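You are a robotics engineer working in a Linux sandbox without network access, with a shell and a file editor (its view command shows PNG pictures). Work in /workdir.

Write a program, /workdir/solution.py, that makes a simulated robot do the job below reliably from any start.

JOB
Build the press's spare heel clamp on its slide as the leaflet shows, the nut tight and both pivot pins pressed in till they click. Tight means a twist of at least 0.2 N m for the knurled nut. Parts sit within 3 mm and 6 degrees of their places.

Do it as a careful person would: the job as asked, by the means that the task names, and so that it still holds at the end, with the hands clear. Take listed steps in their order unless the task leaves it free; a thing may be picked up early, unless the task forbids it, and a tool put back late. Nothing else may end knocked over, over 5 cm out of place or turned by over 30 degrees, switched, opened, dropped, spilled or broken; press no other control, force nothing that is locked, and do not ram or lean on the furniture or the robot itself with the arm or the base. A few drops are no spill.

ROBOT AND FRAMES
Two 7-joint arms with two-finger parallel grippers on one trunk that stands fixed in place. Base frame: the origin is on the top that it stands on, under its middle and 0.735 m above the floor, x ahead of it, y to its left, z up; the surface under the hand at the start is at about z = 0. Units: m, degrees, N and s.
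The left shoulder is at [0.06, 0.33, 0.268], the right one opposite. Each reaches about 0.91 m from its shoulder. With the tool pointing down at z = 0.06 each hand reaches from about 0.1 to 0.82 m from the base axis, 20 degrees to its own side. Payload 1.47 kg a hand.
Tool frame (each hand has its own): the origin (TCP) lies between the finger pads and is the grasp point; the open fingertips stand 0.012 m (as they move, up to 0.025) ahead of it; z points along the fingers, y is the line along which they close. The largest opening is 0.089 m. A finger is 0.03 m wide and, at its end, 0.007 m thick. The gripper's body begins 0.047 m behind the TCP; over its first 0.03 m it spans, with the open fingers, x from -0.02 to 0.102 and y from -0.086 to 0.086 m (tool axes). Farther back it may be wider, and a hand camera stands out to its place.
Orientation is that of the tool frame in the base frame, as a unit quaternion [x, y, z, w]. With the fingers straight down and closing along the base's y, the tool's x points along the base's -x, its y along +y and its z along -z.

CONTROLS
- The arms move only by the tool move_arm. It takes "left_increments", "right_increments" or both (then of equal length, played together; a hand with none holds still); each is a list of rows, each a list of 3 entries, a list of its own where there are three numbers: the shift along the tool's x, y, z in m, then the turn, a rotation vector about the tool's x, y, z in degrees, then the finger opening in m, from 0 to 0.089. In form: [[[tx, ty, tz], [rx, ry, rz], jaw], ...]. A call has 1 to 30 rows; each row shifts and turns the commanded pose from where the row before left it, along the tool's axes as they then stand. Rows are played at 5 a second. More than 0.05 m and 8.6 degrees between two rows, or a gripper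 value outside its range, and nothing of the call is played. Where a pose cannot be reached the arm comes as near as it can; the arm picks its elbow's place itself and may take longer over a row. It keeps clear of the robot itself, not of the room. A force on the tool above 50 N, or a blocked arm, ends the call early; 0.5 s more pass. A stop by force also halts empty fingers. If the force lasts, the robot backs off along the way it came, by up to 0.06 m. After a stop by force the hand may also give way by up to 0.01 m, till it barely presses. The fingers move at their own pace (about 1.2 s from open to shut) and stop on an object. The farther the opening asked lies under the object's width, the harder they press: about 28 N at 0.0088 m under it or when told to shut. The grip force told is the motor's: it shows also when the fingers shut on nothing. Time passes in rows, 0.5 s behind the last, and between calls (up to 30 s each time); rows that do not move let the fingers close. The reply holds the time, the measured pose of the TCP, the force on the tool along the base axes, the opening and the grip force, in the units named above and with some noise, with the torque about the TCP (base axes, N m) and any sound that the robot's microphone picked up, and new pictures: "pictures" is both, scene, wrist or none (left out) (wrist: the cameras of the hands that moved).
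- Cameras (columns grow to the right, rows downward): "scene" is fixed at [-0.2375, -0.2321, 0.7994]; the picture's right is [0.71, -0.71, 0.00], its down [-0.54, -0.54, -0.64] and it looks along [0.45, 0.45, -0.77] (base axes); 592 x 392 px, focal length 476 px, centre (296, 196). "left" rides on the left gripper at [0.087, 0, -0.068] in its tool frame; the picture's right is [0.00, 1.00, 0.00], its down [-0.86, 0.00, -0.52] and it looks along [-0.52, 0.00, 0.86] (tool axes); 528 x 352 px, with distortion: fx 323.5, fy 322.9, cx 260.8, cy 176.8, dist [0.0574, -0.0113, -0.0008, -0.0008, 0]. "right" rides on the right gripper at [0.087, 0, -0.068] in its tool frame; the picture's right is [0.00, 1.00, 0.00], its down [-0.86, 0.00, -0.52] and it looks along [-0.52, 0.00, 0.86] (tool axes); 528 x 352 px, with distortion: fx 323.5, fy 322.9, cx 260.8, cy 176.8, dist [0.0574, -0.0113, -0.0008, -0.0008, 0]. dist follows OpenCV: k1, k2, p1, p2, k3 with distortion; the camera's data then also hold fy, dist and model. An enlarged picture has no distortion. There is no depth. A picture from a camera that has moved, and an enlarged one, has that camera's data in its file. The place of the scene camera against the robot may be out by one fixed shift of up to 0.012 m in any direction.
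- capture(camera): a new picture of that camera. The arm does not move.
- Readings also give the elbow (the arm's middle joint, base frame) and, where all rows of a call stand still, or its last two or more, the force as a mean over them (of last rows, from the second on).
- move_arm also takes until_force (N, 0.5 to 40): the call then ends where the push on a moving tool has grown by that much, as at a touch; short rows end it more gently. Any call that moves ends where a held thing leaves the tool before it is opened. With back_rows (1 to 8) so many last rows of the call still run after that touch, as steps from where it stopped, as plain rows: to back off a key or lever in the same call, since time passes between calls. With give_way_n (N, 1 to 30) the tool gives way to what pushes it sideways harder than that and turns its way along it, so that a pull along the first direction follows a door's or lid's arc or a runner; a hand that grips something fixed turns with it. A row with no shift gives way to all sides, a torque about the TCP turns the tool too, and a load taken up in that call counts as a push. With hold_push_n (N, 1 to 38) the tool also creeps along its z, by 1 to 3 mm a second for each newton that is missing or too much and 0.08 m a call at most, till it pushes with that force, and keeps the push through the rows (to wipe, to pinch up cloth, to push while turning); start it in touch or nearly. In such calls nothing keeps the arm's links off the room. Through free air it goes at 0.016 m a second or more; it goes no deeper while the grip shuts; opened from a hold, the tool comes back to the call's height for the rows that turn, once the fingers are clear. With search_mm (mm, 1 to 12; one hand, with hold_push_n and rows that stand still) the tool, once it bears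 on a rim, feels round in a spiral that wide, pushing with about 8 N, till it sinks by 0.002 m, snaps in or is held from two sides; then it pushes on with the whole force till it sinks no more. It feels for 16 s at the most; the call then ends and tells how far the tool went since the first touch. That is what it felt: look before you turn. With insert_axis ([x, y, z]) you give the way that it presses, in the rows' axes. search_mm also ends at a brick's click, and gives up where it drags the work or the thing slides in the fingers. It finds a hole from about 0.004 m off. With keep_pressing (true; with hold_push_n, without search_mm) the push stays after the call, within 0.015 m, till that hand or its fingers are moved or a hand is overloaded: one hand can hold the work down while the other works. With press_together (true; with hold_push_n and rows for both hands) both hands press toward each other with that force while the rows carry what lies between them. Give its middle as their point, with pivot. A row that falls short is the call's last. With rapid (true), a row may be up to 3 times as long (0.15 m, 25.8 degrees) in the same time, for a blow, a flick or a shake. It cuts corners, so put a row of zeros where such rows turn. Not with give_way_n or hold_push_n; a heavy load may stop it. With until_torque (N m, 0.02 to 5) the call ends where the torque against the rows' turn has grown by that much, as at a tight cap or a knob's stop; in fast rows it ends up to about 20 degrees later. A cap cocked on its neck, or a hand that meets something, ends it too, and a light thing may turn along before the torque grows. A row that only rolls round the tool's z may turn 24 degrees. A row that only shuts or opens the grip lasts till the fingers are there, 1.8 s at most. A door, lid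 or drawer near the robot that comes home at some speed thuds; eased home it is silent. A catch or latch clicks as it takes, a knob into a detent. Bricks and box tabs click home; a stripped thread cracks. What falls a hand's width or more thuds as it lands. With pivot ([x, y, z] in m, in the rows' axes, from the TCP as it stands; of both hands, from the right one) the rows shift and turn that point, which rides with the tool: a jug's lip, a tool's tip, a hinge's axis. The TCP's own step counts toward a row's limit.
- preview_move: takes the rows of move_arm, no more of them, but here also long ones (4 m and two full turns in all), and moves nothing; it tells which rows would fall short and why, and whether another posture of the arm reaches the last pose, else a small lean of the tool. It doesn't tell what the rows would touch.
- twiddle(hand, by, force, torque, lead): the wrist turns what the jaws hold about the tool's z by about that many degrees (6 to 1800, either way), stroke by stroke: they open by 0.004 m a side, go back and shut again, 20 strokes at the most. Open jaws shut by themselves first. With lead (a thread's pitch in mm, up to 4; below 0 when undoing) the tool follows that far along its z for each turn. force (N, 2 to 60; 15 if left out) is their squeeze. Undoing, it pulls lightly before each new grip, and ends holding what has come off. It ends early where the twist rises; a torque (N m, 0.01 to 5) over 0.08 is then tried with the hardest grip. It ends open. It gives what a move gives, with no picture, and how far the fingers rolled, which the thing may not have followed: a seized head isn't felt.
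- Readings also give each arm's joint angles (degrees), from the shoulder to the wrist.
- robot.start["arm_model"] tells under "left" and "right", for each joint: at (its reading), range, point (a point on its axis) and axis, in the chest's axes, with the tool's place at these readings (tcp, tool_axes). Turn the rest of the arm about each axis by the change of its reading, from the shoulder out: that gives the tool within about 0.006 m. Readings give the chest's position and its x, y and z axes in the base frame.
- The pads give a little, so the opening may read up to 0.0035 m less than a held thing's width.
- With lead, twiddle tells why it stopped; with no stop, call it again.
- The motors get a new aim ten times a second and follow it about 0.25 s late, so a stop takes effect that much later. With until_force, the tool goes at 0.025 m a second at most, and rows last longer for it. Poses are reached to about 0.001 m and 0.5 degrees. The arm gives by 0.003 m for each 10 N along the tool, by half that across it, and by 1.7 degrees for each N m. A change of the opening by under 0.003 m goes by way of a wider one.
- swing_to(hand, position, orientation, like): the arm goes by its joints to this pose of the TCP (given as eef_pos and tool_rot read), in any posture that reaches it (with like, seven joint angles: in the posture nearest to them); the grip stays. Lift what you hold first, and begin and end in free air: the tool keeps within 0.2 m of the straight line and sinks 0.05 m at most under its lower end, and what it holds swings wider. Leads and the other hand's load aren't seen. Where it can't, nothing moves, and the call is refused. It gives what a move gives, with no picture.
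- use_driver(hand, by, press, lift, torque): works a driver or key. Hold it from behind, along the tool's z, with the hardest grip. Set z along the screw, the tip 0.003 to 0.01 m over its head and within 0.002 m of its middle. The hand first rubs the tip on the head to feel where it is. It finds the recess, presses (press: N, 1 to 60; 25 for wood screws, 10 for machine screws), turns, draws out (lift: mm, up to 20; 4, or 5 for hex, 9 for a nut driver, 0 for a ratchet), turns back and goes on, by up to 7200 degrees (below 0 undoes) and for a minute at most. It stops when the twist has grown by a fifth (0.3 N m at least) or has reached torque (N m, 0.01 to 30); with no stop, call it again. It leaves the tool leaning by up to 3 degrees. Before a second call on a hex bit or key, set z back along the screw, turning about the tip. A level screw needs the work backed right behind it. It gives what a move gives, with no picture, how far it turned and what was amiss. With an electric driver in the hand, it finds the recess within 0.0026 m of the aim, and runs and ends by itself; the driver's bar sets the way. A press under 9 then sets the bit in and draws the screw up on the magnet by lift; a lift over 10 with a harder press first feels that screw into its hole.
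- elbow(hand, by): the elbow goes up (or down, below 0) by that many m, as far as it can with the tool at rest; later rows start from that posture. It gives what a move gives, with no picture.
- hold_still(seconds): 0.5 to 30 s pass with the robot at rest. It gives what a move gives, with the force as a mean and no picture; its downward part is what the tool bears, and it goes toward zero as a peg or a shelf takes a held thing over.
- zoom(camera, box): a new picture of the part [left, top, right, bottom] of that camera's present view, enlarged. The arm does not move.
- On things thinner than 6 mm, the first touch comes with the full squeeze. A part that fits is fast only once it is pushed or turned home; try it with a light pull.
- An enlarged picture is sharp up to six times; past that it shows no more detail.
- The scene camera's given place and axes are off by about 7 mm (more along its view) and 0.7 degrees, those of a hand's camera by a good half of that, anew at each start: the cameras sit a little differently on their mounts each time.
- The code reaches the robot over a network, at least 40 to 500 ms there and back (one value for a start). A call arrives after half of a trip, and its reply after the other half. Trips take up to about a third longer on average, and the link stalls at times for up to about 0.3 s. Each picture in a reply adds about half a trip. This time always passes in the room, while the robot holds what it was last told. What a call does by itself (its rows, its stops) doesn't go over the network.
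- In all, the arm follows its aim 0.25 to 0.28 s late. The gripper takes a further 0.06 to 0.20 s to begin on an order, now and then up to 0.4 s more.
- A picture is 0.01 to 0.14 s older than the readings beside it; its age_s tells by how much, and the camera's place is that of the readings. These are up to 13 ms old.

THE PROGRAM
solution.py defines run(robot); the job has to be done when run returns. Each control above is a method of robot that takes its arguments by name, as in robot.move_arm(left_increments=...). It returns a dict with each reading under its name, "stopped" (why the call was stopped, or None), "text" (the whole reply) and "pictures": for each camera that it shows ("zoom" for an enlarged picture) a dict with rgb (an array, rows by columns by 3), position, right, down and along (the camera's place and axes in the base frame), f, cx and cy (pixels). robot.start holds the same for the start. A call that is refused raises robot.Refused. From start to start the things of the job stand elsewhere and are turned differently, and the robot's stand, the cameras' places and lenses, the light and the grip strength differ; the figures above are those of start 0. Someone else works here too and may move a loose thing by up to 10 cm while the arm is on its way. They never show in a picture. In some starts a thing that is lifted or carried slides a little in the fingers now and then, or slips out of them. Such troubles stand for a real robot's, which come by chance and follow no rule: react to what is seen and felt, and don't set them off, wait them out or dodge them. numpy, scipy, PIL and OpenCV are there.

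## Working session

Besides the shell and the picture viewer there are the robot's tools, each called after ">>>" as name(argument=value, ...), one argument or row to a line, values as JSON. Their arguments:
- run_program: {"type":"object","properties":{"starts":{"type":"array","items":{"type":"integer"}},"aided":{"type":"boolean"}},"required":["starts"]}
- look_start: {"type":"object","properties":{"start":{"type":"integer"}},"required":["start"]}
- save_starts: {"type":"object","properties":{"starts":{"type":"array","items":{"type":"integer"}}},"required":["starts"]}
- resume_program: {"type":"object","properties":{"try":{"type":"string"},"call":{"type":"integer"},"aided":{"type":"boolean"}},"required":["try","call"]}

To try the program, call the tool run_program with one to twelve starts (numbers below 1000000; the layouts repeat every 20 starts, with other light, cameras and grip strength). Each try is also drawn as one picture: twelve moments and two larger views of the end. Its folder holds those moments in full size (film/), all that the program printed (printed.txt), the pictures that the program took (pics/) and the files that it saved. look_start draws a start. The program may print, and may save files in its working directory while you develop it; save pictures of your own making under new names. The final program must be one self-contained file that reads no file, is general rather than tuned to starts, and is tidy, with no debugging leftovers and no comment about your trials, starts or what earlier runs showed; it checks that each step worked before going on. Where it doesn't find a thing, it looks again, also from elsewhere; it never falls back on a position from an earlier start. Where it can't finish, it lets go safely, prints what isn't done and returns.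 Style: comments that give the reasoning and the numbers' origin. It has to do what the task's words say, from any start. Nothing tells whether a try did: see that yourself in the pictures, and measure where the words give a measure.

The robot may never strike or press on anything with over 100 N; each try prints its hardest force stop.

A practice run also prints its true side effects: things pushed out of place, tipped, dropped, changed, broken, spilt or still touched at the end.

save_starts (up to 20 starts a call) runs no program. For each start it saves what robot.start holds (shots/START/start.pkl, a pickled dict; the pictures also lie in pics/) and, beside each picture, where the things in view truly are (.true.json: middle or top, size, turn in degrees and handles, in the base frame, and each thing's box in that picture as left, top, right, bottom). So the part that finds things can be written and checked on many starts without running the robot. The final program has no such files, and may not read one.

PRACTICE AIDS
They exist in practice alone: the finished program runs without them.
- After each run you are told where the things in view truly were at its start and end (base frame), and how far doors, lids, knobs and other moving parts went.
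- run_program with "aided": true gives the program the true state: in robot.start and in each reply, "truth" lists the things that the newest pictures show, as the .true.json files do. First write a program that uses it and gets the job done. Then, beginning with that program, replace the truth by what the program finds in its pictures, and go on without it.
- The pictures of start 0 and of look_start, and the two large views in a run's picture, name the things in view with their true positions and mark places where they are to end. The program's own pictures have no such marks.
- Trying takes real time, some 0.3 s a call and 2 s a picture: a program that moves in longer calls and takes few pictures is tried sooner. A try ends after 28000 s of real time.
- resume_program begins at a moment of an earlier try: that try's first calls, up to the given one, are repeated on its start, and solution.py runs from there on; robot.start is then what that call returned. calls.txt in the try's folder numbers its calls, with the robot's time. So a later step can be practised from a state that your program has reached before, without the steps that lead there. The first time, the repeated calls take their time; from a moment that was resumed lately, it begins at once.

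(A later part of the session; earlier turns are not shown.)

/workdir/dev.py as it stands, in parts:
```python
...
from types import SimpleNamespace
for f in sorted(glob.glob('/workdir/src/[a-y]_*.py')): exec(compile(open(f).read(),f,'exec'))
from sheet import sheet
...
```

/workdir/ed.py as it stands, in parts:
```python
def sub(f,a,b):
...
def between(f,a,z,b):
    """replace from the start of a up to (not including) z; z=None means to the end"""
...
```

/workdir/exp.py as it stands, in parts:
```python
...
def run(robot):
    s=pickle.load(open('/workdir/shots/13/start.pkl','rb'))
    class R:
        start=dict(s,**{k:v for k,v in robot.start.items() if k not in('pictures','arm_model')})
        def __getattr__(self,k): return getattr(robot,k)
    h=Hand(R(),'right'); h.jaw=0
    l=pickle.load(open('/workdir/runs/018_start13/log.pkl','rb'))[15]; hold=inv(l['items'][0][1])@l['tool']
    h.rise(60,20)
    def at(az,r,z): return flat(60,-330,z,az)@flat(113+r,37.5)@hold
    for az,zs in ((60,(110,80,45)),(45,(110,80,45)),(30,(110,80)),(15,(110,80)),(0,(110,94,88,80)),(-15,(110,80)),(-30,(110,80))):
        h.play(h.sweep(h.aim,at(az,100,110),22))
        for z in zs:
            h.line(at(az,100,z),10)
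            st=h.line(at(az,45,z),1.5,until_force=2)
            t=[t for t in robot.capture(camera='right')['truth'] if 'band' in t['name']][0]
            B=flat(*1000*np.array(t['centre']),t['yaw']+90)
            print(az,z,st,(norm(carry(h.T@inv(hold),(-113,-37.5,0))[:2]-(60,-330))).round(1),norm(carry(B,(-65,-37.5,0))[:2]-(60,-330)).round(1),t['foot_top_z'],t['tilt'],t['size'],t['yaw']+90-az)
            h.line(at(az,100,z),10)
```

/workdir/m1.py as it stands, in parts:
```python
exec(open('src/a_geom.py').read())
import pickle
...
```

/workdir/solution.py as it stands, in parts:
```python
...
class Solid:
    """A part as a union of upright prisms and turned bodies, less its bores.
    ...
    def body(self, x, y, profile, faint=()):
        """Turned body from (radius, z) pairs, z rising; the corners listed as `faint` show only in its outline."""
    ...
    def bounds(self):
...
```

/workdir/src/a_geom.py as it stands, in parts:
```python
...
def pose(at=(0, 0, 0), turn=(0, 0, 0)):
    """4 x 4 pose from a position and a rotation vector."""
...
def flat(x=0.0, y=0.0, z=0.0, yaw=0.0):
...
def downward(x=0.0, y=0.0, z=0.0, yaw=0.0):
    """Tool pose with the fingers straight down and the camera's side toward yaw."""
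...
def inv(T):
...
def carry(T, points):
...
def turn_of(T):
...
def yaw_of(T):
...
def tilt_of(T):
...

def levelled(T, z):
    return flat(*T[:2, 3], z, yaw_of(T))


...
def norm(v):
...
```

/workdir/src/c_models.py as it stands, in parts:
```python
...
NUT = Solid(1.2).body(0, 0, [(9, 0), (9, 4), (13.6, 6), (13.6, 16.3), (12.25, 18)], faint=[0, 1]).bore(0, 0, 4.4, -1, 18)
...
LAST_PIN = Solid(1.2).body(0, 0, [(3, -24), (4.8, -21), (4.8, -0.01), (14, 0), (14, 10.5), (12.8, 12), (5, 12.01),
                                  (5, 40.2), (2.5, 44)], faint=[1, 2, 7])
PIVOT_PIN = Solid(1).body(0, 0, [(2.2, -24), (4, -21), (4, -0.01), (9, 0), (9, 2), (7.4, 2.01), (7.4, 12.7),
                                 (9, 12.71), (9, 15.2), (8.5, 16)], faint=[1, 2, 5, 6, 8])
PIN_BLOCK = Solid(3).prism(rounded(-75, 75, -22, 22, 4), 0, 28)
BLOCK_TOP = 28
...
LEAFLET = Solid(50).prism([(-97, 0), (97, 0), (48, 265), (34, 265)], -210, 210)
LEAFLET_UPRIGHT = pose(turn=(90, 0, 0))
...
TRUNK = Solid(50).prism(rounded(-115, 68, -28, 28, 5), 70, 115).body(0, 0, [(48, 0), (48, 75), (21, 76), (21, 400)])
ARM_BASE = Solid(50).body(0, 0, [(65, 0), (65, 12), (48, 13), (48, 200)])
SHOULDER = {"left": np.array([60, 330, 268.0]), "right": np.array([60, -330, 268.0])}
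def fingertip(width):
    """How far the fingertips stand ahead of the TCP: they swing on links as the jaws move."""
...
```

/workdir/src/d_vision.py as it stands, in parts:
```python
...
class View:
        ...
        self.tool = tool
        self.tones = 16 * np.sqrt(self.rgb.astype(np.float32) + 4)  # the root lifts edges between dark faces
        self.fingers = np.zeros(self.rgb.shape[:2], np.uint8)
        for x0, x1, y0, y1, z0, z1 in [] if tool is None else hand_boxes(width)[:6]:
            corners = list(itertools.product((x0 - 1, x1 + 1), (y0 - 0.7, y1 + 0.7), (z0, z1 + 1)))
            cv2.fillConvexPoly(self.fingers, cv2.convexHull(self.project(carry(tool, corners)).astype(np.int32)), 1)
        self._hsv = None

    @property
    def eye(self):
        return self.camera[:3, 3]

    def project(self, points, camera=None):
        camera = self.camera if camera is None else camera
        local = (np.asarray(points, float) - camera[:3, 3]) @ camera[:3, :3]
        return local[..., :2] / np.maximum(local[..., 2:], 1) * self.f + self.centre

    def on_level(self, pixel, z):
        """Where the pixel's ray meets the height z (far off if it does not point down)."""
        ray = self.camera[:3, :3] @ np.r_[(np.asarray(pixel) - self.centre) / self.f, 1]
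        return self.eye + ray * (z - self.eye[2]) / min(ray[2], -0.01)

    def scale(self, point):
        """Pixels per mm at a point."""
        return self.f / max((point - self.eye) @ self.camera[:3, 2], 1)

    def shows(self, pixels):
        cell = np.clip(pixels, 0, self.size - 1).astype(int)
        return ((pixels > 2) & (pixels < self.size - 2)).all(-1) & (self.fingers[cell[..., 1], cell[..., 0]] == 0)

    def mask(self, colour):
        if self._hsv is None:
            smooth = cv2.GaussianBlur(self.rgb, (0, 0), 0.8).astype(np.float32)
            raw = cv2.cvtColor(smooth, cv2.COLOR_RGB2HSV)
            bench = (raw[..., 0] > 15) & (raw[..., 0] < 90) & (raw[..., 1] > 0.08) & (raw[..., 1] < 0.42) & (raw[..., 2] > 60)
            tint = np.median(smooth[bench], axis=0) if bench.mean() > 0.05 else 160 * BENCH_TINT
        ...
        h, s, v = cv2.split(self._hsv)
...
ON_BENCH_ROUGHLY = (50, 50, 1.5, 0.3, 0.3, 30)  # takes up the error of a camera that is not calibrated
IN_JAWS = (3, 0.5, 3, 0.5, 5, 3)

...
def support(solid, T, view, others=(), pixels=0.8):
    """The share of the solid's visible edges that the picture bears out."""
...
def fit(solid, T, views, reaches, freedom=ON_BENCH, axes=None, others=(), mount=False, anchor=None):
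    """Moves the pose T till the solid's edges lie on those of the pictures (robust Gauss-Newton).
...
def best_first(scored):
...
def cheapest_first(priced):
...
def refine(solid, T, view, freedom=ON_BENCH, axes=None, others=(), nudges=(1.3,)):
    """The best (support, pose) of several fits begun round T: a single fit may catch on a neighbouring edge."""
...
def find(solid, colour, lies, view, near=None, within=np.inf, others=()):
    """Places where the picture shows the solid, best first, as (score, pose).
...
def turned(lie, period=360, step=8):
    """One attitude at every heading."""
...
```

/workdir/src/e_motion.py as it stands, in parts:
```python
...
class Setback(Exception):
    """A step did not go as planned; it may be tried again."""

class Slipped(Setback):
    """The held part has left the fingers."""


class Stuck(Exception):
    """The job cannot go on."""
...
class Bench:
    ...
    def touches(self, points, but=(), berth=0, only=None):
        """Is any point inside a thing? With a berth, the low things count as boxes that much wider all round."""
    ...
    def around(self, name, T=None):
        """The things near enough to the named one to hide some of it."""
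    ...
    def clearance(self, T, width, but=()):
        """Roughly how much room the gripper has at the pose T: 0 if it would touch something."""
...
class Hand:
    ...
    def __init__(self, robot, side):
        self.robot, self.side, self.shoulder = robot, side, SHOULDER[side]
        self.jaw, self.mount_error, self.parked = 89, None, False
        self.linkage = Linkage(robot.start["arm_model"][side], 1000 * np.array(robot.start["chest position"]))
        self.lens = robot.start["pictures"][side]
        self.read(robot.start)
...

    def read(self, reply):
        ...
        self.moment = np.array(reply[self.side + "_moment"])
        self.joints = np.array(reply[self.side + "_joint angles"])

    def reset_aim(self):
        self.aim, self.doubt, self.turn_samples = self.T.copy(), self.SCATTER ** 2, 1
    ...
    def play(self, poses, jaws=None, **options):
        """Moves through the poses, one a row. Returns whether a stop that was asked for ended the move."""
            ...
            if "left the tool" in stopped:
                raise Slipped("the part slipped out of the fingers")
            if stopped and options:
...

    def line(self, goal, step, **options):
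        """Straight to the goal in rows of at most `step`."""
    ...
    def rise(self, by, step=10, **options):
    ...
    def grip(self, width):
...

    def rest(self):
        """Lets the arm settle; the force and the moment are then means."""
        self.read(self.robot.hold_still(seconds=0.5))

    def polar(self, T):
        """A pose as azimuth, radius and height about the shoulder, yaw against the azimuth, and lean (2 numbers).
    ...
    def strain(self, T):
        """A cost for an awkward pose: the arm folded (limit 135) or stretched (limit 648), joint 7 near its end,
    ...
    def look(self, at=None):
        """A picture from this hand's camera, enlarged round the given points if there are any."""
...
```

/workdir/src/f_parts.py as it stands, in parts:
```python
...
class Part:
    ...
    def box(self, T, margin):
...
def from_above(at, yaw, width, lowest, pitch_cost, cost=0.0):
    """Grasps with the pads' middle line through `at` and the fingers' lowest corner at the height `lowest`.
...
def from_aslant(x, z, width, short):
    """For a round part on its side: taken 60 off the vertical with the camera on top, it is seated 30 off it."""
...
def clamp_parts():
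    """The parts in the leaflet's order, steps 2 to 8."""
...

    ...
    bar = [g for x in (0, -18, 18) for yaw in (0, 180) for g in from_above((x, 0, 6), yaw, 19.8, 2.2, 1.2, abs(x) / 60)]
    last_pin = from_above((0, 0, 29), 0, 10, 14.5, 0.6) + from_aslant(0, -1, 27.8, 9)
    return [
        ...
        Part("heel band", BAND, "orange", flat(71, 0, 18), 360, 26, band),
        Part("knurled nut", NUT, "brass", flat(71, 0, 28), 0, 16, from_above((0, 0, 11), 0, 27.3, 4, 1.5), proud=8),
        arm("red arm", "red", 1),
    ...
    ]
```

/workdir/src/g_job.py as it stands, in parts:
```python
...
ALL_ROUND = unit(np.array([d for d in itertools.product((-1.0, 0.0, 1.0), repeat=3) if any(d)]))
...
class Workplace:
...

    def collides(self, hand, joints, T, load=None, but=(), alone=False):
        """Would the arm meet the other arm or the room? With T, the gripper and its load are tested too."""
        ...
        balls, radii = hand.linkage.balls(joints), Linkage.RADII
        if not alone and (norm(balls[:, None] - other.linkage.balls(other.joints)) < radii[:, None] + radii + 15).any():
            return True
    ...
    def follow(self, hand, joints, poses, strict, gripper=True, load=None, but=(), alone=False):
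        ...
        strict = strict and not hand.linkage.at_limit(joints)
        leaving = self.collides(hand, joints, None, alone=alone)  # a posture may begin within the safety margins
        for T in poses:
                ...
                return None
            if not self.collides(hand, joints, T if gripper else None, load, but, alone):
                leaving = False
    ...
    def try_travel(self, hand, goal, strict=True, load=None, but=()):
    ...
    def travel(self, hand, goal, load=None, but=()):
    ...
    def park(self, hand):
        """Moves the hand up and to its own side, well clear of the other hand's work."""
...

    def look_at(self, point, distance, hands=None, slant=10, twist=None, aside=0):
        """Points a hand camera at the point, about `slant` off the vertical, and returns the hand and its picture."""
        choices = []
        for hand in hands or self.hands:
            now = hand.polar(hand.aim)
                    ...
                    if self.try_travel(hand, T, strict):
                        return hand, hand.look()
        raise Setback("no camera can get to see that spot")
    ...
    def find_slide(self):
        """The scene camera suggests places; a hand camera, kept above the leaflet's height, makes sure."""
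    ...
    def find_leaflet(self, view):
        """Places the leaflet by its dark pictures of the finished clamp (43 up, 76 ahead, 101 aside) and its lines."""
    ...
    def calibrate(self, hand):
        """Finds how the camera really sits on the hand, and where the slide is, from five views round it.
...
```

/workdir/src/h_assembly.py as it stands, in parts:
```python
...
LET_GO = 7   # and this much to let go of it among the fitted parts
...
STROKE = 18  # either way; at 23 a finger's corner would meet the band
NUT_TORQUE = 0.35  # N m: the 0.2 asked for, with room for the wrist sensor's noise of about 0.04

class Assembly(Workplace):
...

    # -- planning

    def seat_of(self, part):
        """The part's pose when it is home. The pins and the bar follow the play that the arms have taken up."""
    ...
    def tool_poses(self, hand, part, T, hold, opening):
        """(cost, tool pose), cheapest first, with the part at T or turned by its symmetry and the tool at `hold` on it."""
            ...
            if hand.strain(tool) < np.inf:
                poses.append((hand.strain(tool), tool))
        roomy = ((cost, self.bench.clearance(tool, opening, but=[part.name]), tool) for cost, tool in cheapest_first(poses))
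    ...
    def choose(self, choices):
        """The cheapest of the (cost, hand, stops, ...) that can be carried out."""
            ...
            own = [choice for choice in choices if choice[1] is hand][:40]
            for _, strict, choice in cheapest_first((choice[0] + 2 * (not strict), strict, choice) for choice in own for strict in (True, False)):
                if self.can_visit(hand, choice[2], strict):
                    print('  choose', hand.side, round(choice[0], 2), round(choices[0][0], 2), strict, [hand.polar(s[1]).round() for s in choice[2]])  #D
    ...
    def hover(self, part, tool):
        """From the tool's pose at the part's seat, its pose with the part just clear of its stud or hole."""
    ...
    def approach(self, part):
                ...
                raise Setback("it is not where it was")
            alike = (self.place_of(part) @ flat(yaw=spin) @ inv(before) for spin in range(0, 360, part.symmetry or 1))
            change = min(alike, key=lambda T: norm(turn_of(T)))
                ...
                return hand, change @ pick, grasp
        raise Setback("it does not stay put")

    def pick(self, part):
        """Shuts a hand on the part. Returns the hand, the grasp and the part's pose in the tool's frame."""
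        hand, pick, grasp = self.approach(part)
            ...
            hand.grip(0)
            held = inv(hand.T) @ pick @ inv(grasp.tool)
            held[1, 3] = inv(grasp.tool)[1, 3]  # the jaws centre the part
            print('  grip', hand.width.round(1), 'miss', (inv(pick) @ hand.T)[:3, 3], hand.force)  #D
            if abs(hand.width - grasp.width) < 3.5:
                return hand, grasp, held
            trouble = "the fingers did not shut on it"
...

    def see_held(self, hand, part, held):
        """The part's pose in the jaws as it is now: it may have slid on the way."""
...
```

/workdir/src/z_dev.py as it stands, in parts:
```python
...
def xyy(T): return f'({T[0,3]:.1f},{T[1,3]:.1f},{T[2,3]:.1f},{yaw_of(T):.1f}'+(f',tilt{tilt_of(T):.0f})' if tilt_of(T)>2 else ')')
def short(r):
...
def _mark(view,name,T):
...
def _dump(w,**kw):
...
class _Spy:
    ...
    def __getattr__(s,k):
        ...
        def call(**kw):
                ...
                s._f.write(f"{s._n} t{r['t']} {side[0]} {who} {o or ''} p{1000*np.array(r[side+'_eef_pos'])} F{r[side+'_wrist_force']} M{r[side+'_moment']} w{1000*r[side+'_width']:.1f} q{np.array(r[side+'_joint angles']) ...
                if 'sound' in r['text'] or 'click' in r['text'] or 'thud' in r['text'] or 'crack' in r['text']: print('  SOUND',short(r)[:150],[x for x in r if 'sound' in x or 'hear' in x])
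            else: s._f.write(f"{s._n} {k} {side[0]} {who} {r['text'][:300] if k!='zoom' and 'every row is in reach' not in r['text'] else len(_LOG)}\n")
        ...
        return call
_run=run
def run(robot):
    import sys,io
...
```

```bash
cd /workdir && python3 - <<'E'
from ed import *
sub('c_models.py','ARM_BASE = Solid(50).body(0, 0, [(65, 0), (65, 12), (48, 13), (48, 200)])',
'''# To the touch, an arm's base reaches further ahead than it looks; the second body covers that with a margin of 5.
ARM_BASE = Solid(50).body(0, 0, [(65, 0), (65, 12), (48, 13), (48, 200)])
ARM_BASE.body(18.5, 0, [(67, 0), (67, 88), (55, 89), (55, 200)])''')
sub('a_geom.py','''def levelled(T, z):
    return flat(*T[:2, 3], z, yaw_of(T))
''','''def resting(T, like):
    """T's place and heading, with the height and the tilt of the pose `like`."""
    return flat(*T[:2, 3], 0, yaw_of(T @ inv(like))) @ flat(*-like[:2, 3]) @ like
''')
f='e_motion.py'
sub(f,'''class Slipped(Setback):
    """The held part has left the fingers."""


''','')
sub(f,'raise Slipped("the part slipped','raise Setback("it slipped')
sub(f,'''        self.jaw, self.mount_error, self.parked = 89, None, False
''','''        self.jaw, self.mount_error, self.parked, self.clicks = 89, None, False, 0
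        self.held = None  # the pose of the part in the jaws, in the tool's frame
''')
sub(f,'''        self.joints = np.array(reply[self.side + "_joint angles"])
''','''        self.joints = np.array(reply[self.side + "_joint angles"])
        self.clicks += "snap" in reply["text"] or "click" in reply["text"]
''')
sub(f,'''    def rest(self):
        """Lets the arm settle; the force and the moment are then means."""
        self.read(self.robot.hold_still(seconds=0.5))
''','''    def holds_twist(self, by, torque):
        """Turns what lies between the jaws with the hardest grip. Did the twist rise to that torque (N m)?"""
        self.read(self.robot.twiddle(hand=self.side, by=by, force=40, torque=torque, lead=1.25))
        self.reset_aim()
        return "torque asked" in (self.reply["stopped"] or "")
''')
f='g_job.py'
s=open('src/'+f).read().replace(', alone=False','').replace(', alone=alone','').replace(', alone)',')').replace('not alone and ',''); open('src/'+f,'w').write(s)
sub(f,'twist=None, aside=0):','twist=None, aside=0, span=None):')
sub(f,'''and returns the hand and its picture."""''','''and returns the hand and its picture.

        With `span`, the picture is enlarged to show just that much all round the point."""''')
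sub(f,'return hand, hand.look()','return hand, hand.look(span and point + span * ALL_ROUND)')
sub('d_vision.py','IN_JAWS = (','ANY_WAY = (20, 20, 20, 20, 20, 20)\nIN_JAWS = (')
f='f_parts.py'
sub(f,'''    @property
    def is_pin(self):
        return self.solid in (LAST_PIN, PIVOT_PIN)
''','''    @property
    def is_pin(self):
        return self.solid in (LAST_PIN, PIVOT_PIN)

    @property
    def upright(self):
        return turned(flat(), self.symmetry) if self.symmetry else [flat()]

    @property
    def lies(self):
        """The ways in which it may come to rest after a fall, each at every heading."""
        on_side = turned(pose((0, 0, self.solid.bounds[1][0]), (0, -90, 0)), step=12)
        return [on_side] if self.is_pin else [self.upright, on_side] if self.solid is NUT else [self.upright]

    def offset(self, a, b):
        """The least move that takes the part from pose a to one that looks like pose b."""
        return min((b @ flat(yaw=spin) @ inv(a) for spin in range(0, 360, self.symmetry or 1)), key=lambda T: -np.trace(T))

    def is_near(self, a, b, distance, angle):
        move, middle = self.offset(a, b), carry(a, np.mean(self.solid.bounds, axis=0))
        return norm(carry(move, middle) - middle) < distance and norm(turn_of(move)) < angle
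''')
sub(f,'''    last_pin = from_above(''','''    nut = from_above((0, 0, 11), 0, 27.3, 4, 1.5) + from_aslant(0, 8, 27.3, 0)
    last_pin = from_above(''')
sub(f,"0, 16, from_above((0, 0, 11), 0, 27.3, 4, 1.5), proud=8)","0, 16, nut, proud=8)")
E
cp src/h_assembly.py old_h.txt
cat > src/h_finder.py <<'E'
class Finder(Workplace):
    """Keeps track of where the parts are."""

    def __init__(self, robot):
        super().__init__(robot)
        self.parts = clamp_parts()

    def survey(self):
        """Notes the slide, the leaflet behind it and the parts that lie on either side of it."""
        views = self.find_slide()
        further = (self.look_at(carry(self.slide, (150, y, 0)), 440, slant=0)[1] for y in (0, 130, -130))
        if not any(self.find_leaflet(view) for view in itertools.chain(views, further)):
            self.bench.things["leaflet"] = (LEAFLET, self.slide @ flat(260) @ LEAFLET_UPRIGHT)  # the nearest it could be
        views = views[:1] + [self.look_at(carry(self.slide, (10, y, 0)), 420, slant=0)[1] for y in (290, -180)]
        for view, part in itertools.product(views, self.parts):
            self.sight(part, view)

    def place_of(self, part):
        return self.bench.things.get(part.name, (None, None))[1]

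    def is_spoken_for(self, part, T, view):
        """Is what shows at T another round part, or a picture on the leaflet?"""
        taken = [place[:3, 3] for name, (solid, place) in self.bench.things.items() if name != part.name and not solid.prisms]
        return norm(taken - T[:3, 3]).min() < 10 or self.bench.touches(np.linspace(T[:3, 3], view.eye, 60), only=["leaflet"])

    def guesses(self, part, view):
        """Lists of poses that the part may have, the likelier kinds first, each with a pose that gives its footing."""
        known = self.place_of(part)
        near, within = (carry(self.slide, (0, 60, 0)), 450) if known is None else (known[:3, 3], 130)
        if known is not None:
            yield known, [fit(part.solid, known, [view], (7, 5, 4), others=self.bench.around(part.name))]
        if part.is_pin:
            for score, block in find(PIN_BLOCK, "wood", turned(flat(), 180), view, near, within + 60)[:1]:
                if score > 0.75:
                    self.bench.things["pin block"] = (PIN_BLOCK, resting(block, flat()))
                holes = (0,) if part.solid is LAST_PIN else (-52, 52)
                yield flat(z=BLOCK_TOP), [block @ flat(x, 0, BLOCK_TOP) for x in holes]
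        else:
            yield flat(), [T for _, T in find(part.solid, part.colour, part.upright, view, near, within)[:3]]

    def sight(self, part, view):
        """Looks in the picture for the part where it was, or standing as it should, and notes where it is."""
        found = [(0, None)]
        for footing, guesses in self.guesses(part, view):
            for T in guesses:
                score, T = refine(part.solid, T, view, others=self.bench.around(part.name, T))
                if not self.is_spoken_for(part, T, view):
                    found = best_first(found + [(score, resting(T, footing))])
            if found[0][0] > 0.75:
                break
        score, T = found[0]
        if score > 0.3: print('  sight', view.k, part.name, round(score, 2), xyy(T)); _mark(view, part.name, T)  #D
        if score > 0.62:
            self.bench.things[part.name] = (part.solid, T)
        return score > 0.62

    def examine(self, part, guess, eye):
        """Fits the part to two close pictures from different sides: it may lean on something, or lie on top of it.

        It lies somewhere on the line from the guess to the eye that saw it."""
        middle = carry(guess, np.mean(part.solid.bounds, axis=0))
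        upward, span = (eye - middle) / (eye - middle)[2], np.ptp(part.solid.points, axis=0).max() / 2 + 25
        hand, first = self.look_at(middle + 10 * upward, 230, slant=10, span=span)
        if hand.mount_error is None:
            self.calibrate(hand)
            first.camera = first.stated @ hand.mount_error
        twist = hand.polar(first.tool)[3]
        views = [first, self.look_at(middle + 10 * upward, 230, [hand], 31, twist - np.copysign(90, twist), span=span)[1]]
        score, T = fit_askew(part.solid, guess, upward, views, self.bench.around(part.name, guess))
        print('  examine', first.k, part.name, round(score, 2), xyy(guess), xyy(T)); [_mark(v, part.name, T) for v in views]; _dump(self, guess=guess, upward=upward, ks=[v.k for v in views])  #D
        if score > 0.62 and not self.is_spoken_for(part, T, first):
            self.bench.things[part.name] = (part.solid, T)
        return part.name in self.bench.things

    def locate(self, part, near=None):
        """Looks for the part round the given place, then all over the bench, and again from other sides."""
        self.bench.things.pop(part.name, None)
        spots = [] if near is None else [np.r_[near[:2], 0]]
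        spots += [carry(self.slide, (x, y, 0)) for x, y in ((10, -180), (30, 0), (10, 290))]
        for twist in (None, 80, -80):
            examined = []
            for spot in spots:
                with contextlib.suppress(Setback):
                    view = self.look_at(spot, 330, slant=10, twist=twist)[1]
                    if part.is_pin and self.sight(part, view):
                        return
                    found = best_first(entry for lies in part.lies for entry in find(part.solid, part.colour, lies, view))
                    print('  cands', view.k, [(round(float(s), 2), xyy(T)) for s, T in found[:3]]); [_mark(view, part.name, T) for s, T in found[:2]]  #D
                    for T in [T for score, T in found if score > 0.45 and not self.is_spoken_for(part, T, view)][:2]:
                        if not any(part.is_near(T, old, 10, 25) for old in examined):
                            examined.append(T)
                            if self.examine(part, T, view.eye):
                                return
        raise Stuck(f"the {part.name} was not found")
E
cat >> src/d_vision.py <<'E'


def fit_askew(solid, T, upward, views, others):
    """The best (support, pose) of fits begun at several heights along `upward`, level or leaning."""
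    middle = pose(carry(T, np.mean(solid.bounds, axis=0)))
    lean = min(25, 1600 / np.ptp(solid.points, axis=0).max())  # about what a step of 28 under one end gives
    fits = []
    for height, turn in itertools.product((0, 9, 18, 28), ((0, 0, 0), (1, 0, 0), (-1, 0, 0), (0, 1, 0), (0, -1, 0))):
        start = pose(height * upward) @ middle @ pose(turn=lean * np.array(turn)) @ inv(middle) @ T
        fitted = fit(solid, start, views, (6, 5, 4, 3, 2, 1.5, 1, 0.7), ANY_WAY, others=others)
        fits.append((np.mean([support(solid, fitted, view, others) for view in views]), fitted))
        if fits[-1][0] > 0.85:
            break
    return best_first(fits)[0]
E
git mv -k src/h_assembly.py src/i_assembly.py 2>/dev/null || mv src/h_assembly.py src/i_assembly.py
python3 - <<'E'
import os; os.chdir('/workdir')
from ed import *
f='i_assembly.py'
between(f,'NUT_TORQUE = ','    # -- planning','''TIGHT = 0.23  # N m: the 0.2 asked for, plus twice the noise of the wrist's sensor


class Assembly(Finder):
    """Fetches the parts and fits them."""

    def __init__(self, robot):
        super().__init__(robot)
        self.failed = []       # tool poses at which the fingers did not get to the present part
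        self.last_seen = None  # where to begin the search for it after a setback

''')
sub(f,'''            for _, strict, choice in cheapest_first((choice[0] + 2 * (not strict), strict, choice) for choice in own for strict in (True, False)):
''','''            both_ways = ((choice[0] + 2 * (not strict), strict, choice) for choice in own for strict in (True, False))
            for _, strict, choice in cheapest_first(both_ways):
''')
sub(f,'''                poses.append((hand.strain(tool), tool))''','''                poses.append((hand.strain(tool) + 10 * abs(tool[2, 1]), tool))  # the jaws should close level''')
between(f,'            alike = (self.place_of','        raise Setback("it does not stay put")','''            pick = part.offset(before, self.place_of(part)) @ pick
            if part.is_near(before, self.place_of(part), 12, 8) and self.bench.clearance(pick, hand.jaw, but=[part.name]):
                return hand, pick, grasp
''')
sub(f,'''Returns the hand, the grasp and the part's pose in the tool's frame."""''','''Returns the hand and the grasp."""''')
sub(f,'''            held = inv(hand.T) @ pick @ inv(grasp.tool)
            held[1, 3] = inv''','''            hand.held = inv(hand.T) @ pick @ inv(grasp.tool)
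            hand.held[1, 3] = inv''')
sub(f,"return hand, grasp, held","return hand, grasp")
sub(f,"print('  grip', hand.width.round(1),","print('  grip', _NOW[0], hand.width.round(1), hand.reply[hand.side + '_finger_force'],")
between(f,'    def see_held(self',None,'''    def see_held(self, hand, part):
        """Looks how the part lies in the jaws now. Returns whether it has slid much."""
        expected, pads = hand.T @ hand.held, hand.T @ flat(z=18)
        view = hand.look(part.box(expected, 12))
        score, T = refine(part.solid, expected, view, IN_JAWS, pads)
        if score < 0.75:
            print('  held first', round(score, 2))  #D
            slid = [pads @ pose((x, 0, z), (0, turn, 0)) @ inv(pads) @ expected
                    for x, z, turn in itertools.product((0, -7, 7, -14, 14), (0, 7), (0, -12, 12, -24, 24))]
            fits = [fit(part.solid, start, [view], (5, 4, 3, 2, 1), IN_JAWS, pads) for start in slid]
            rough = max(fits, key=lambda fitted: support(part.solid, fitted, view))
            score, T = best_first([(score, T), refine(part.solid, rough, view, IN_JAWS, pads)])[0]
        print('  held', view.k, round(score, 2), (inv(pads) @ T @ inv(expected) @ pads)[:3, 3], turn_of(inv(pads) @ T @ inv(expected) @ pads), hand.width.round(1)); _mark(view, part.name, T)  #D
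        if score < 0.5:
            raise Setback("it does not lie in the fingers as it should")
        hand.held = inv(hand.T) @ T
        return not part.is_near(expected, T, 4, 3)

    # -- seating it

    def bring(self, hand, part, grasp):
        """Carries the part to just above its seat. Returns its pose at the seat, turned as suits the hand."""
        seat = flat(z=grasp.short) @ self.seat_of(part)
        poses = self.tool_poses(hand, part, seat, inv(hand.held), grasp.width + LET_GO)
        poses = cheapest_first((cost + norm(turn_of(inv(hand.aim) @ T)) / 100, flat(z=-grasp.short) @ T) for cost, T in poses)
        for strict, (_, home) in itertools.product((True, False), poses):
            if self.try_travel(hand, self.hover(part, home), strict, carry(hand.held, part.solid.points[::3])):
                return home @ hand.held
        _dump(self, held=hand.held)  #D
        raise Setback("there is no free way to its seat")

    def insert(self, hand, part, grasp):
        """Lowers the part onto its stud or into its hole, feeling for the way in if it lands on the rim."""
        rest = max(part.proud, grasp.short)
        for spiral in (3, 3, 4, 4, 5):
            seat = self.bring(hand, part, grasp)
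            if self.see_held(hand, part):
                continue
            home = seat @ inv(hand.held)
            if not hand.line(flat(z=part.depth + 3) @ home, 3, until_force=5):
                hand.line(flat(z=rest - 2) @ home, 1.5, until_force=5)
            print('  down', hand.T[:3, 3] - home[:3, 3], hand.force)  #D
            if rest + 2.5 < hand.T[2, 3] - home[2, 3] < part.depth + 3:
                hand.play([hand.aim] * 3, hold_push_n=10, search_mm=spiral, insert_axis=(-hand.aim[2, :3]).tolist())
                print('  search', hand.T[:3, 3] - home[:3, 3], hand.force, short(hand.reply)[40:])  #D
            if hand.T[2, 3] - home[2, 3] < rest + 2.5:
                return
            hand.rise(home[2, 3] + part.depth + 10 - hand.aim[2, 3], 3)
        raise Setback("it does not go onto its seat")

    def let_go(self, hand, width):
        hand.grip(width + LET_GO)
        hand.line(hand.aim @ flat(z=-20), 5)
        hand.line(hand.aim @ flat(z=-50), 15)

    def check(self, hand, part):
        """Makes sure by a picture that the part is at its seat. Returns how high it stands above it."""
        seat = self.slide @ part.seat
        view, others = hand.look(part.box(seat, 15)), self.bench.around(part.name, seat)
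        # One picture cannot tell a shift from a rise: parts on a bolt's axis are free in height, the others sideways.
        freedom = (0.4, 0.4, 6, 0.5, 0.5, 1) if part.proud else (4, 4, 0.1, 0.1, 0.1, 4)
        score, T = best_first(refine(part.solid, flat(z=z) @ seat, view, freedom, others=others) for z in {0, part.proud})[0]
        miss = inv(seat) @ T
        print('  check', view.k, part.name, round(score, 2), xyy(miss)); _mark(view, part.name, T)  #D
        if score < 0.55 or norm(miss[:2, 3]) > 3 or (part.symmetry and abs(yaw_of(miss)) > 5):
            raise Setback("it does not sit in its place")
        self.bench.things[part.name] = (part.solid, T)
        return miss[2, 3]

    def put_on(self, part):
        """One attempt at fetching the part and setting it on its seat."""
        hand, grasp = self.pick(part)
        _, origin = self.bench.things.pop(part.name)
        try:
            hand.rise(12 - part.solid.bounds[0][2], 5)
            self.insert(hand, part, grasp)
        except (Setback, self.robot.Refused):
            with contextlib.suppress(Setback):
                hand.grip(0)
            if hand.width > 3:
                self.put_back(hand, part, origin)
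            raise
        finally:
            self.last_seen = hand.T[:3, 3]
        self.let_go(hand, grasp.width)
        self.check(hand, part)

    def put_back(self, hand, part, origin):
        """Sets the held part down where it came from or, if there is no way there, on whatever lies below."""
        tool = origin @ inv(hand.held)
        with contextlib.suppress(Setback):
            self.travel(hand, flat(z=30 - part.solid.bounds[0][2]) @ tool, carry(hand.held, part.solid.points[::3]))
        with contextlib.suppress(Setback):
            hand.rise(tool[2, 3] - 2 - hand.aim[2, 3], 2, until_force=4)
            if part.is_pin and tilt_of(origin) < 10 and hand.T[2, 3] > tool[2, 3] + 10:
                hand.play([hand.aim] * 3, hold_push_n=8, search_mm=4, insert_axis=(-hand.aim[2, :3]).tolist())
        self.let_go(hand, hand.width)

    # -- the nut and the pivot pins

    def tighten(self, part):
        """Runs the nut down and tightens it. The band's wall leaves the fingers room for short strokes only.

        The pads are long enough to stay at one height while the nut sinks between them."""
        seat, grasp, choices = self.seat_of(part), part.grasps[0], []
        for hand, spin in itertools.product(self.hands, (0, 180)):
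            tool = seat @ flat(yaw=spin) @ grasp.tool
            cost = max(hand.strain(tool @ flat(yaw=angle)) for angle in (-STROKE, 0, STROKE)) + 2 * hand.parked
            if cost < np.inf:
                choices.append((cost, hand, [(flat(z=40) @ tool, tool)]))
        hand, [(above, middle)] = self.choose(choices)
        opened = hand.jaw = grasp.width + LET_GO
        self.travel(hand, above)
        if hand.line(middle, 3, until_force=6):
            hand.line(above, 8)
            raise Setback("the fingers met something on the way to it")
        quick, slow = ([middle @ flat(yaw=angle) for angle in np.linspace(-STROKE, STROKE, rows)] for rows in (3, 16))
        tight = False
        for strokes in [64] + [8] * 8:  # a stroke takes it down by a tenth of the 1.25 pitch, and it has 8 to go
            for _ in range(strokes // 4):  # with a light grip, about 10 N, which slips harmlessly once the nut is down
                hand.play(quick[:1] + (quick + quick[::-1]) * 4, [opened] + ([23] * 3 + [opened] * 3) * 4)
            hand.grip(0)
            hand.play(slow[1:], until_torque=0.4)  # the hardest grip slips at about this twist; the stop guards the thread
            hand.grip(opened)
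            hand.line(quick[0], 5)
            tight = hand.holds_twist(2 * STROKE, TIGHT)
            print('  tight', tight, _NOW[0], hand.reply['stopped'], hand.reply['fingers rolled'], hand.T[:3, 3] - middle[:3, 3])  #D
            hand.line(middle if tight else quick[0], 5)
            if tight:
                break
        self.let_go(hand, grasp.width)
        if self.check(hand, part) > 0.6 * part.proud or not tight:
            raise Setback("it does not run down and get tight")

    def press(self, part):
        """Presses a pivot pin with the shut fingertips, no harder than it takes to click."""
        head, choices = self.seat_of(part) @ flat(z=part.solid.bounds[1][2]), []
        for hand, pitch in itertools.product(self.hands, (0, -10, 10, -20, 20)):
            # A pitched fingertip bears with its lower corner.
            hold = downward() @ pose(turn=(0, pitch, 0)) @ flat(12 * np.sign(pitch), 0, -fingertip(0))
            for cost, tool in self.tool_poses(hand, part, head, hold, 0)[:3]:
                choices.append((cost + abs(pitch) / 5 + 2 * hand.parked, hand, [(flat(z=part.proud + 15) @ tool, tool)]))
        hand, [(above, home)] = self.choose(choices)
        hand.jaw, clicks = 0, hand.clicks
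        self.travel(hand, above)
        hand.grip(0)
        for force in (12, 19, 26):  # a stop overshoots by up to 20 N, so this stays under the robot's own limit of 50
            if not hand.line(flat(z=part.proud + 4) @ home, 2, until_force=6):
                hand.line(flat(z=-12) @ home, 0.7, until_force=force)
            print('  press', force, hand.T[:3, 3] - home[:3, 3], hand.force, short(hand.reply)[:40])  #D
            hand.line(above, 4)
            if hand.clicks > clicks:
                break
        hand.jaw = 30
        hand.line(hand.aim @ flat(z=-40), 15)
        self.check(hand, part)
        if hand.clicks == clicks:
            raise Setback("it does not click")

    # -- the whole job

    def fit_part(self, part):
        """One step of the leaflet, tried again after setbacks."""
        if self.bench.touches(carry(self.seat_of(part), part.solid.points), only=["left base", "right base"]):
            raise Stuck(f"the robot's own base stands where the {part.name} has to go")
        self.failed, self.last_seen, on_seat = [], None, False
        clicks = sum(hand.clicks for hand in self.hands)
        for _ in range(7):
            try:
                if not on_seat and (self.last_seen is not None or self.place_of(part) is None):
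                    self.locate(part, self.last_seen)
                    on_seat = part.is_near(self.place_of(part), flat(z=part.proud) @ self.seat_of(part), 2.5, 4)
                if not on_seat:
                    self.last_seen = self.place_of(part)[:3, 3]
                    self.put_on(part)
                    on_seat = True
                if part.solid is NUT:
                    self.tighten(part)
                if part.solid is PIVOT_PIN and sum(hand.clicks for hand in self.hands) == clicks:
                    self.press(part)
                return
            except (Setback, self.robot.Refused) as trouble:
                print(f"{part.name}: {trouble}")
                print('SETBACK', _NOW[0], self.last_seen)  #D
        raise Stuck(f"the {part.name} could not be fitted")

    def inspect(self):
        """A last look over the whole clamp, from a second side where needed. Returns the parts not seen in place."""
        doubtful = list(self.parts)
        hands = [hand for hand in self.hands if hand.mount_error is not None]
        for twist in (None, 70, -70):
            if doubtful:
                hand, _ = self.look_at(carry(self.slide, (20, 0, 30)), 290, hands, 0 if twist is None else 15, twist)
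            for part in list(doubtful):
                with contextlib.suppress(Setback):
                    self.check(hand, part)
                    doubtful.remove(part)
        return doubtful

    def stand_clear(self):
        for hand in self.hands:
            with contextlib.suppress(Setback, self.robot.Refused):
                if self.slide is not None and not hand.parked:
                    self.park(hand)
''')
E
cat > src/y_run.py <<'E'
def run(robot):
    job = Assembly(robot)
    to_do = list(job.parts)
    try:
        job.survey()
        to_do = _steps(job, to_do)  #D
        while to_do:
            print('==', to_do[0].name, _NOW[0]); _dump(job, step=to_do[0].name, n=robot._n)  #D
            job.fit_part(to_do[0])
            to_do.pop(0)
        print('== end', _NOW[0])  #D
        to_do = job.inspect()
    except (Setback, Stuck, robot.Refused) as trouble:
        print(f"Stopped: {trouble}.")
    job.stand_clear()
    print(f"Not done: {', '.join(part.name for part in to_do)}." if to_do else "The heel clamp is built.")
E
python3 - <<'E'
import os; os.chdir('/workdir')
from ed import *
sub('z_dev.py',"""if 'sound' in r['text'] or 'click' in r['text'] or 'thud' in r['text'] or 'crack' in r['text']: print('  SOUND',short(r)[:150],[x for x in r if 'sound' in x or 'hear' in x])""","""if 'heard' in r['text'] or 'left the tool' in r['text']: print('  SOUND',s._n,r['t'],who,1000*np.array(r[side+'_eef_pos']),short(r)[:150])""")
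sub('z_dev.py',"_run=run\n",'''ONLY=None; DROP={}
def _steps(job,to_do):
    if ONLY: job.inspect=lambda:[]
    return [p for p in to_do if ONLY is None or p.name in ONLY]
_insert=Assembly.insert
def _insert2(self,hand,part,grasp):
    if DROP.get(part.name):
        s=DROP[part.name].pop(0); goal=hand.aim.copy(); goal[:2,3]+=s*(self.seat_of(part)[:2,3]-goal[:2,3]); goal[2,3]=max(goal[2,3],95-part.solid.bounds[0][2])
        self.travel(hand,goal,carry(hand.held,part.solid.points[::3])); hand.grip(grasp.width+10); raise Setback('dropped on purpose')
    return _insert(self,hand,part,grasp)
Assembly.insert=_insert2
#CONFIG
_run=run
''')
E
cat > build.sh <<'E'
#!/bin/bash
# build.sh [dev ["python config"]] | build.sh exp.py
cd /workdir; python3 - "$1" "$2" <<'P'
import glob,sys
fs=sorted(glob.glob('src/[a-y]_*.py'))+(['src/z_dev.py'] if sys.argv[1] else [])
if sys.argv[1] not in ('','dev'): fs.append(sys.argv[1])
s='\n\n\n'.join(open(f).read().strip('\n') for f in fs)+'\n'
if not sys.argv[1]: s=''.join(l for l in s.splitlines(True) if not l.rstrip().endswith('#D'))
s=s.replace('#CONFIG',sys.argv[2])
compile(s,'solution.py','exec'); open('solution.py','w').write(s)
P
E
ls src; grep -n "levelled\|Slipped" src/*.py; ./build.sh && python3 -m pyflakes solution.py; ./build.sh dev
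```

```text
a_geom.py
b_solid.py
c_models.py
d_vision.py
e_motion.py
f_parts.py
g_job.py
h_finder.py
i_assembly.py
y_run.py
z_dev.py
python3.13: No module named pyflakes
```

```bash
cd /workdir && cat > lint.py <<'E'
import ast,builtins,symtable,re,sys
src=open('/workdir/solution.py').read(); top=symtable.symtable(src,'s','exec')
defined={s.get_name() for s in top.get_symbols() if s.is_assigned() or s.is_imported()}|set(dir(builtins))
def walk(t):
    for s in t.get_symbols():
        if s.is_global() and s.is_referenced() and s.get_name() not in defined: print('undefined',s.get_name(),'in',t.get_name())
    for c in t.get_children(): walk(c)
walk(top)
for n in ast.walk(ast.parse(src)):
    if isinstance(n,(ast.FunctionDef,ast.ClassDef)) and len(re.findall(r'\b'+n.name+r'\b',src))<2 and not n.name.startswith('__'): print('unused',n.name)
for s in top.get_symbols():
    if len(re.findall(r'\b'+s.get_name()+r'\b',src))<2: print('unused',s.get_name())
print('long lines',[(i+1,len(l)) for i,l in enumerate(src.split('\n')) if len(l)>125], 'lines',src.count('\n'))
E
./build.sh && python3 lint.py; ./build.sh dev
```

```text
long lines [(344, 126), (424, 126), (435, 128), (517, 126), (969, 129), (995, 129), (1009, 128), (1096, 131), (1129, 126), (1337, 126)] lines 1524
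```

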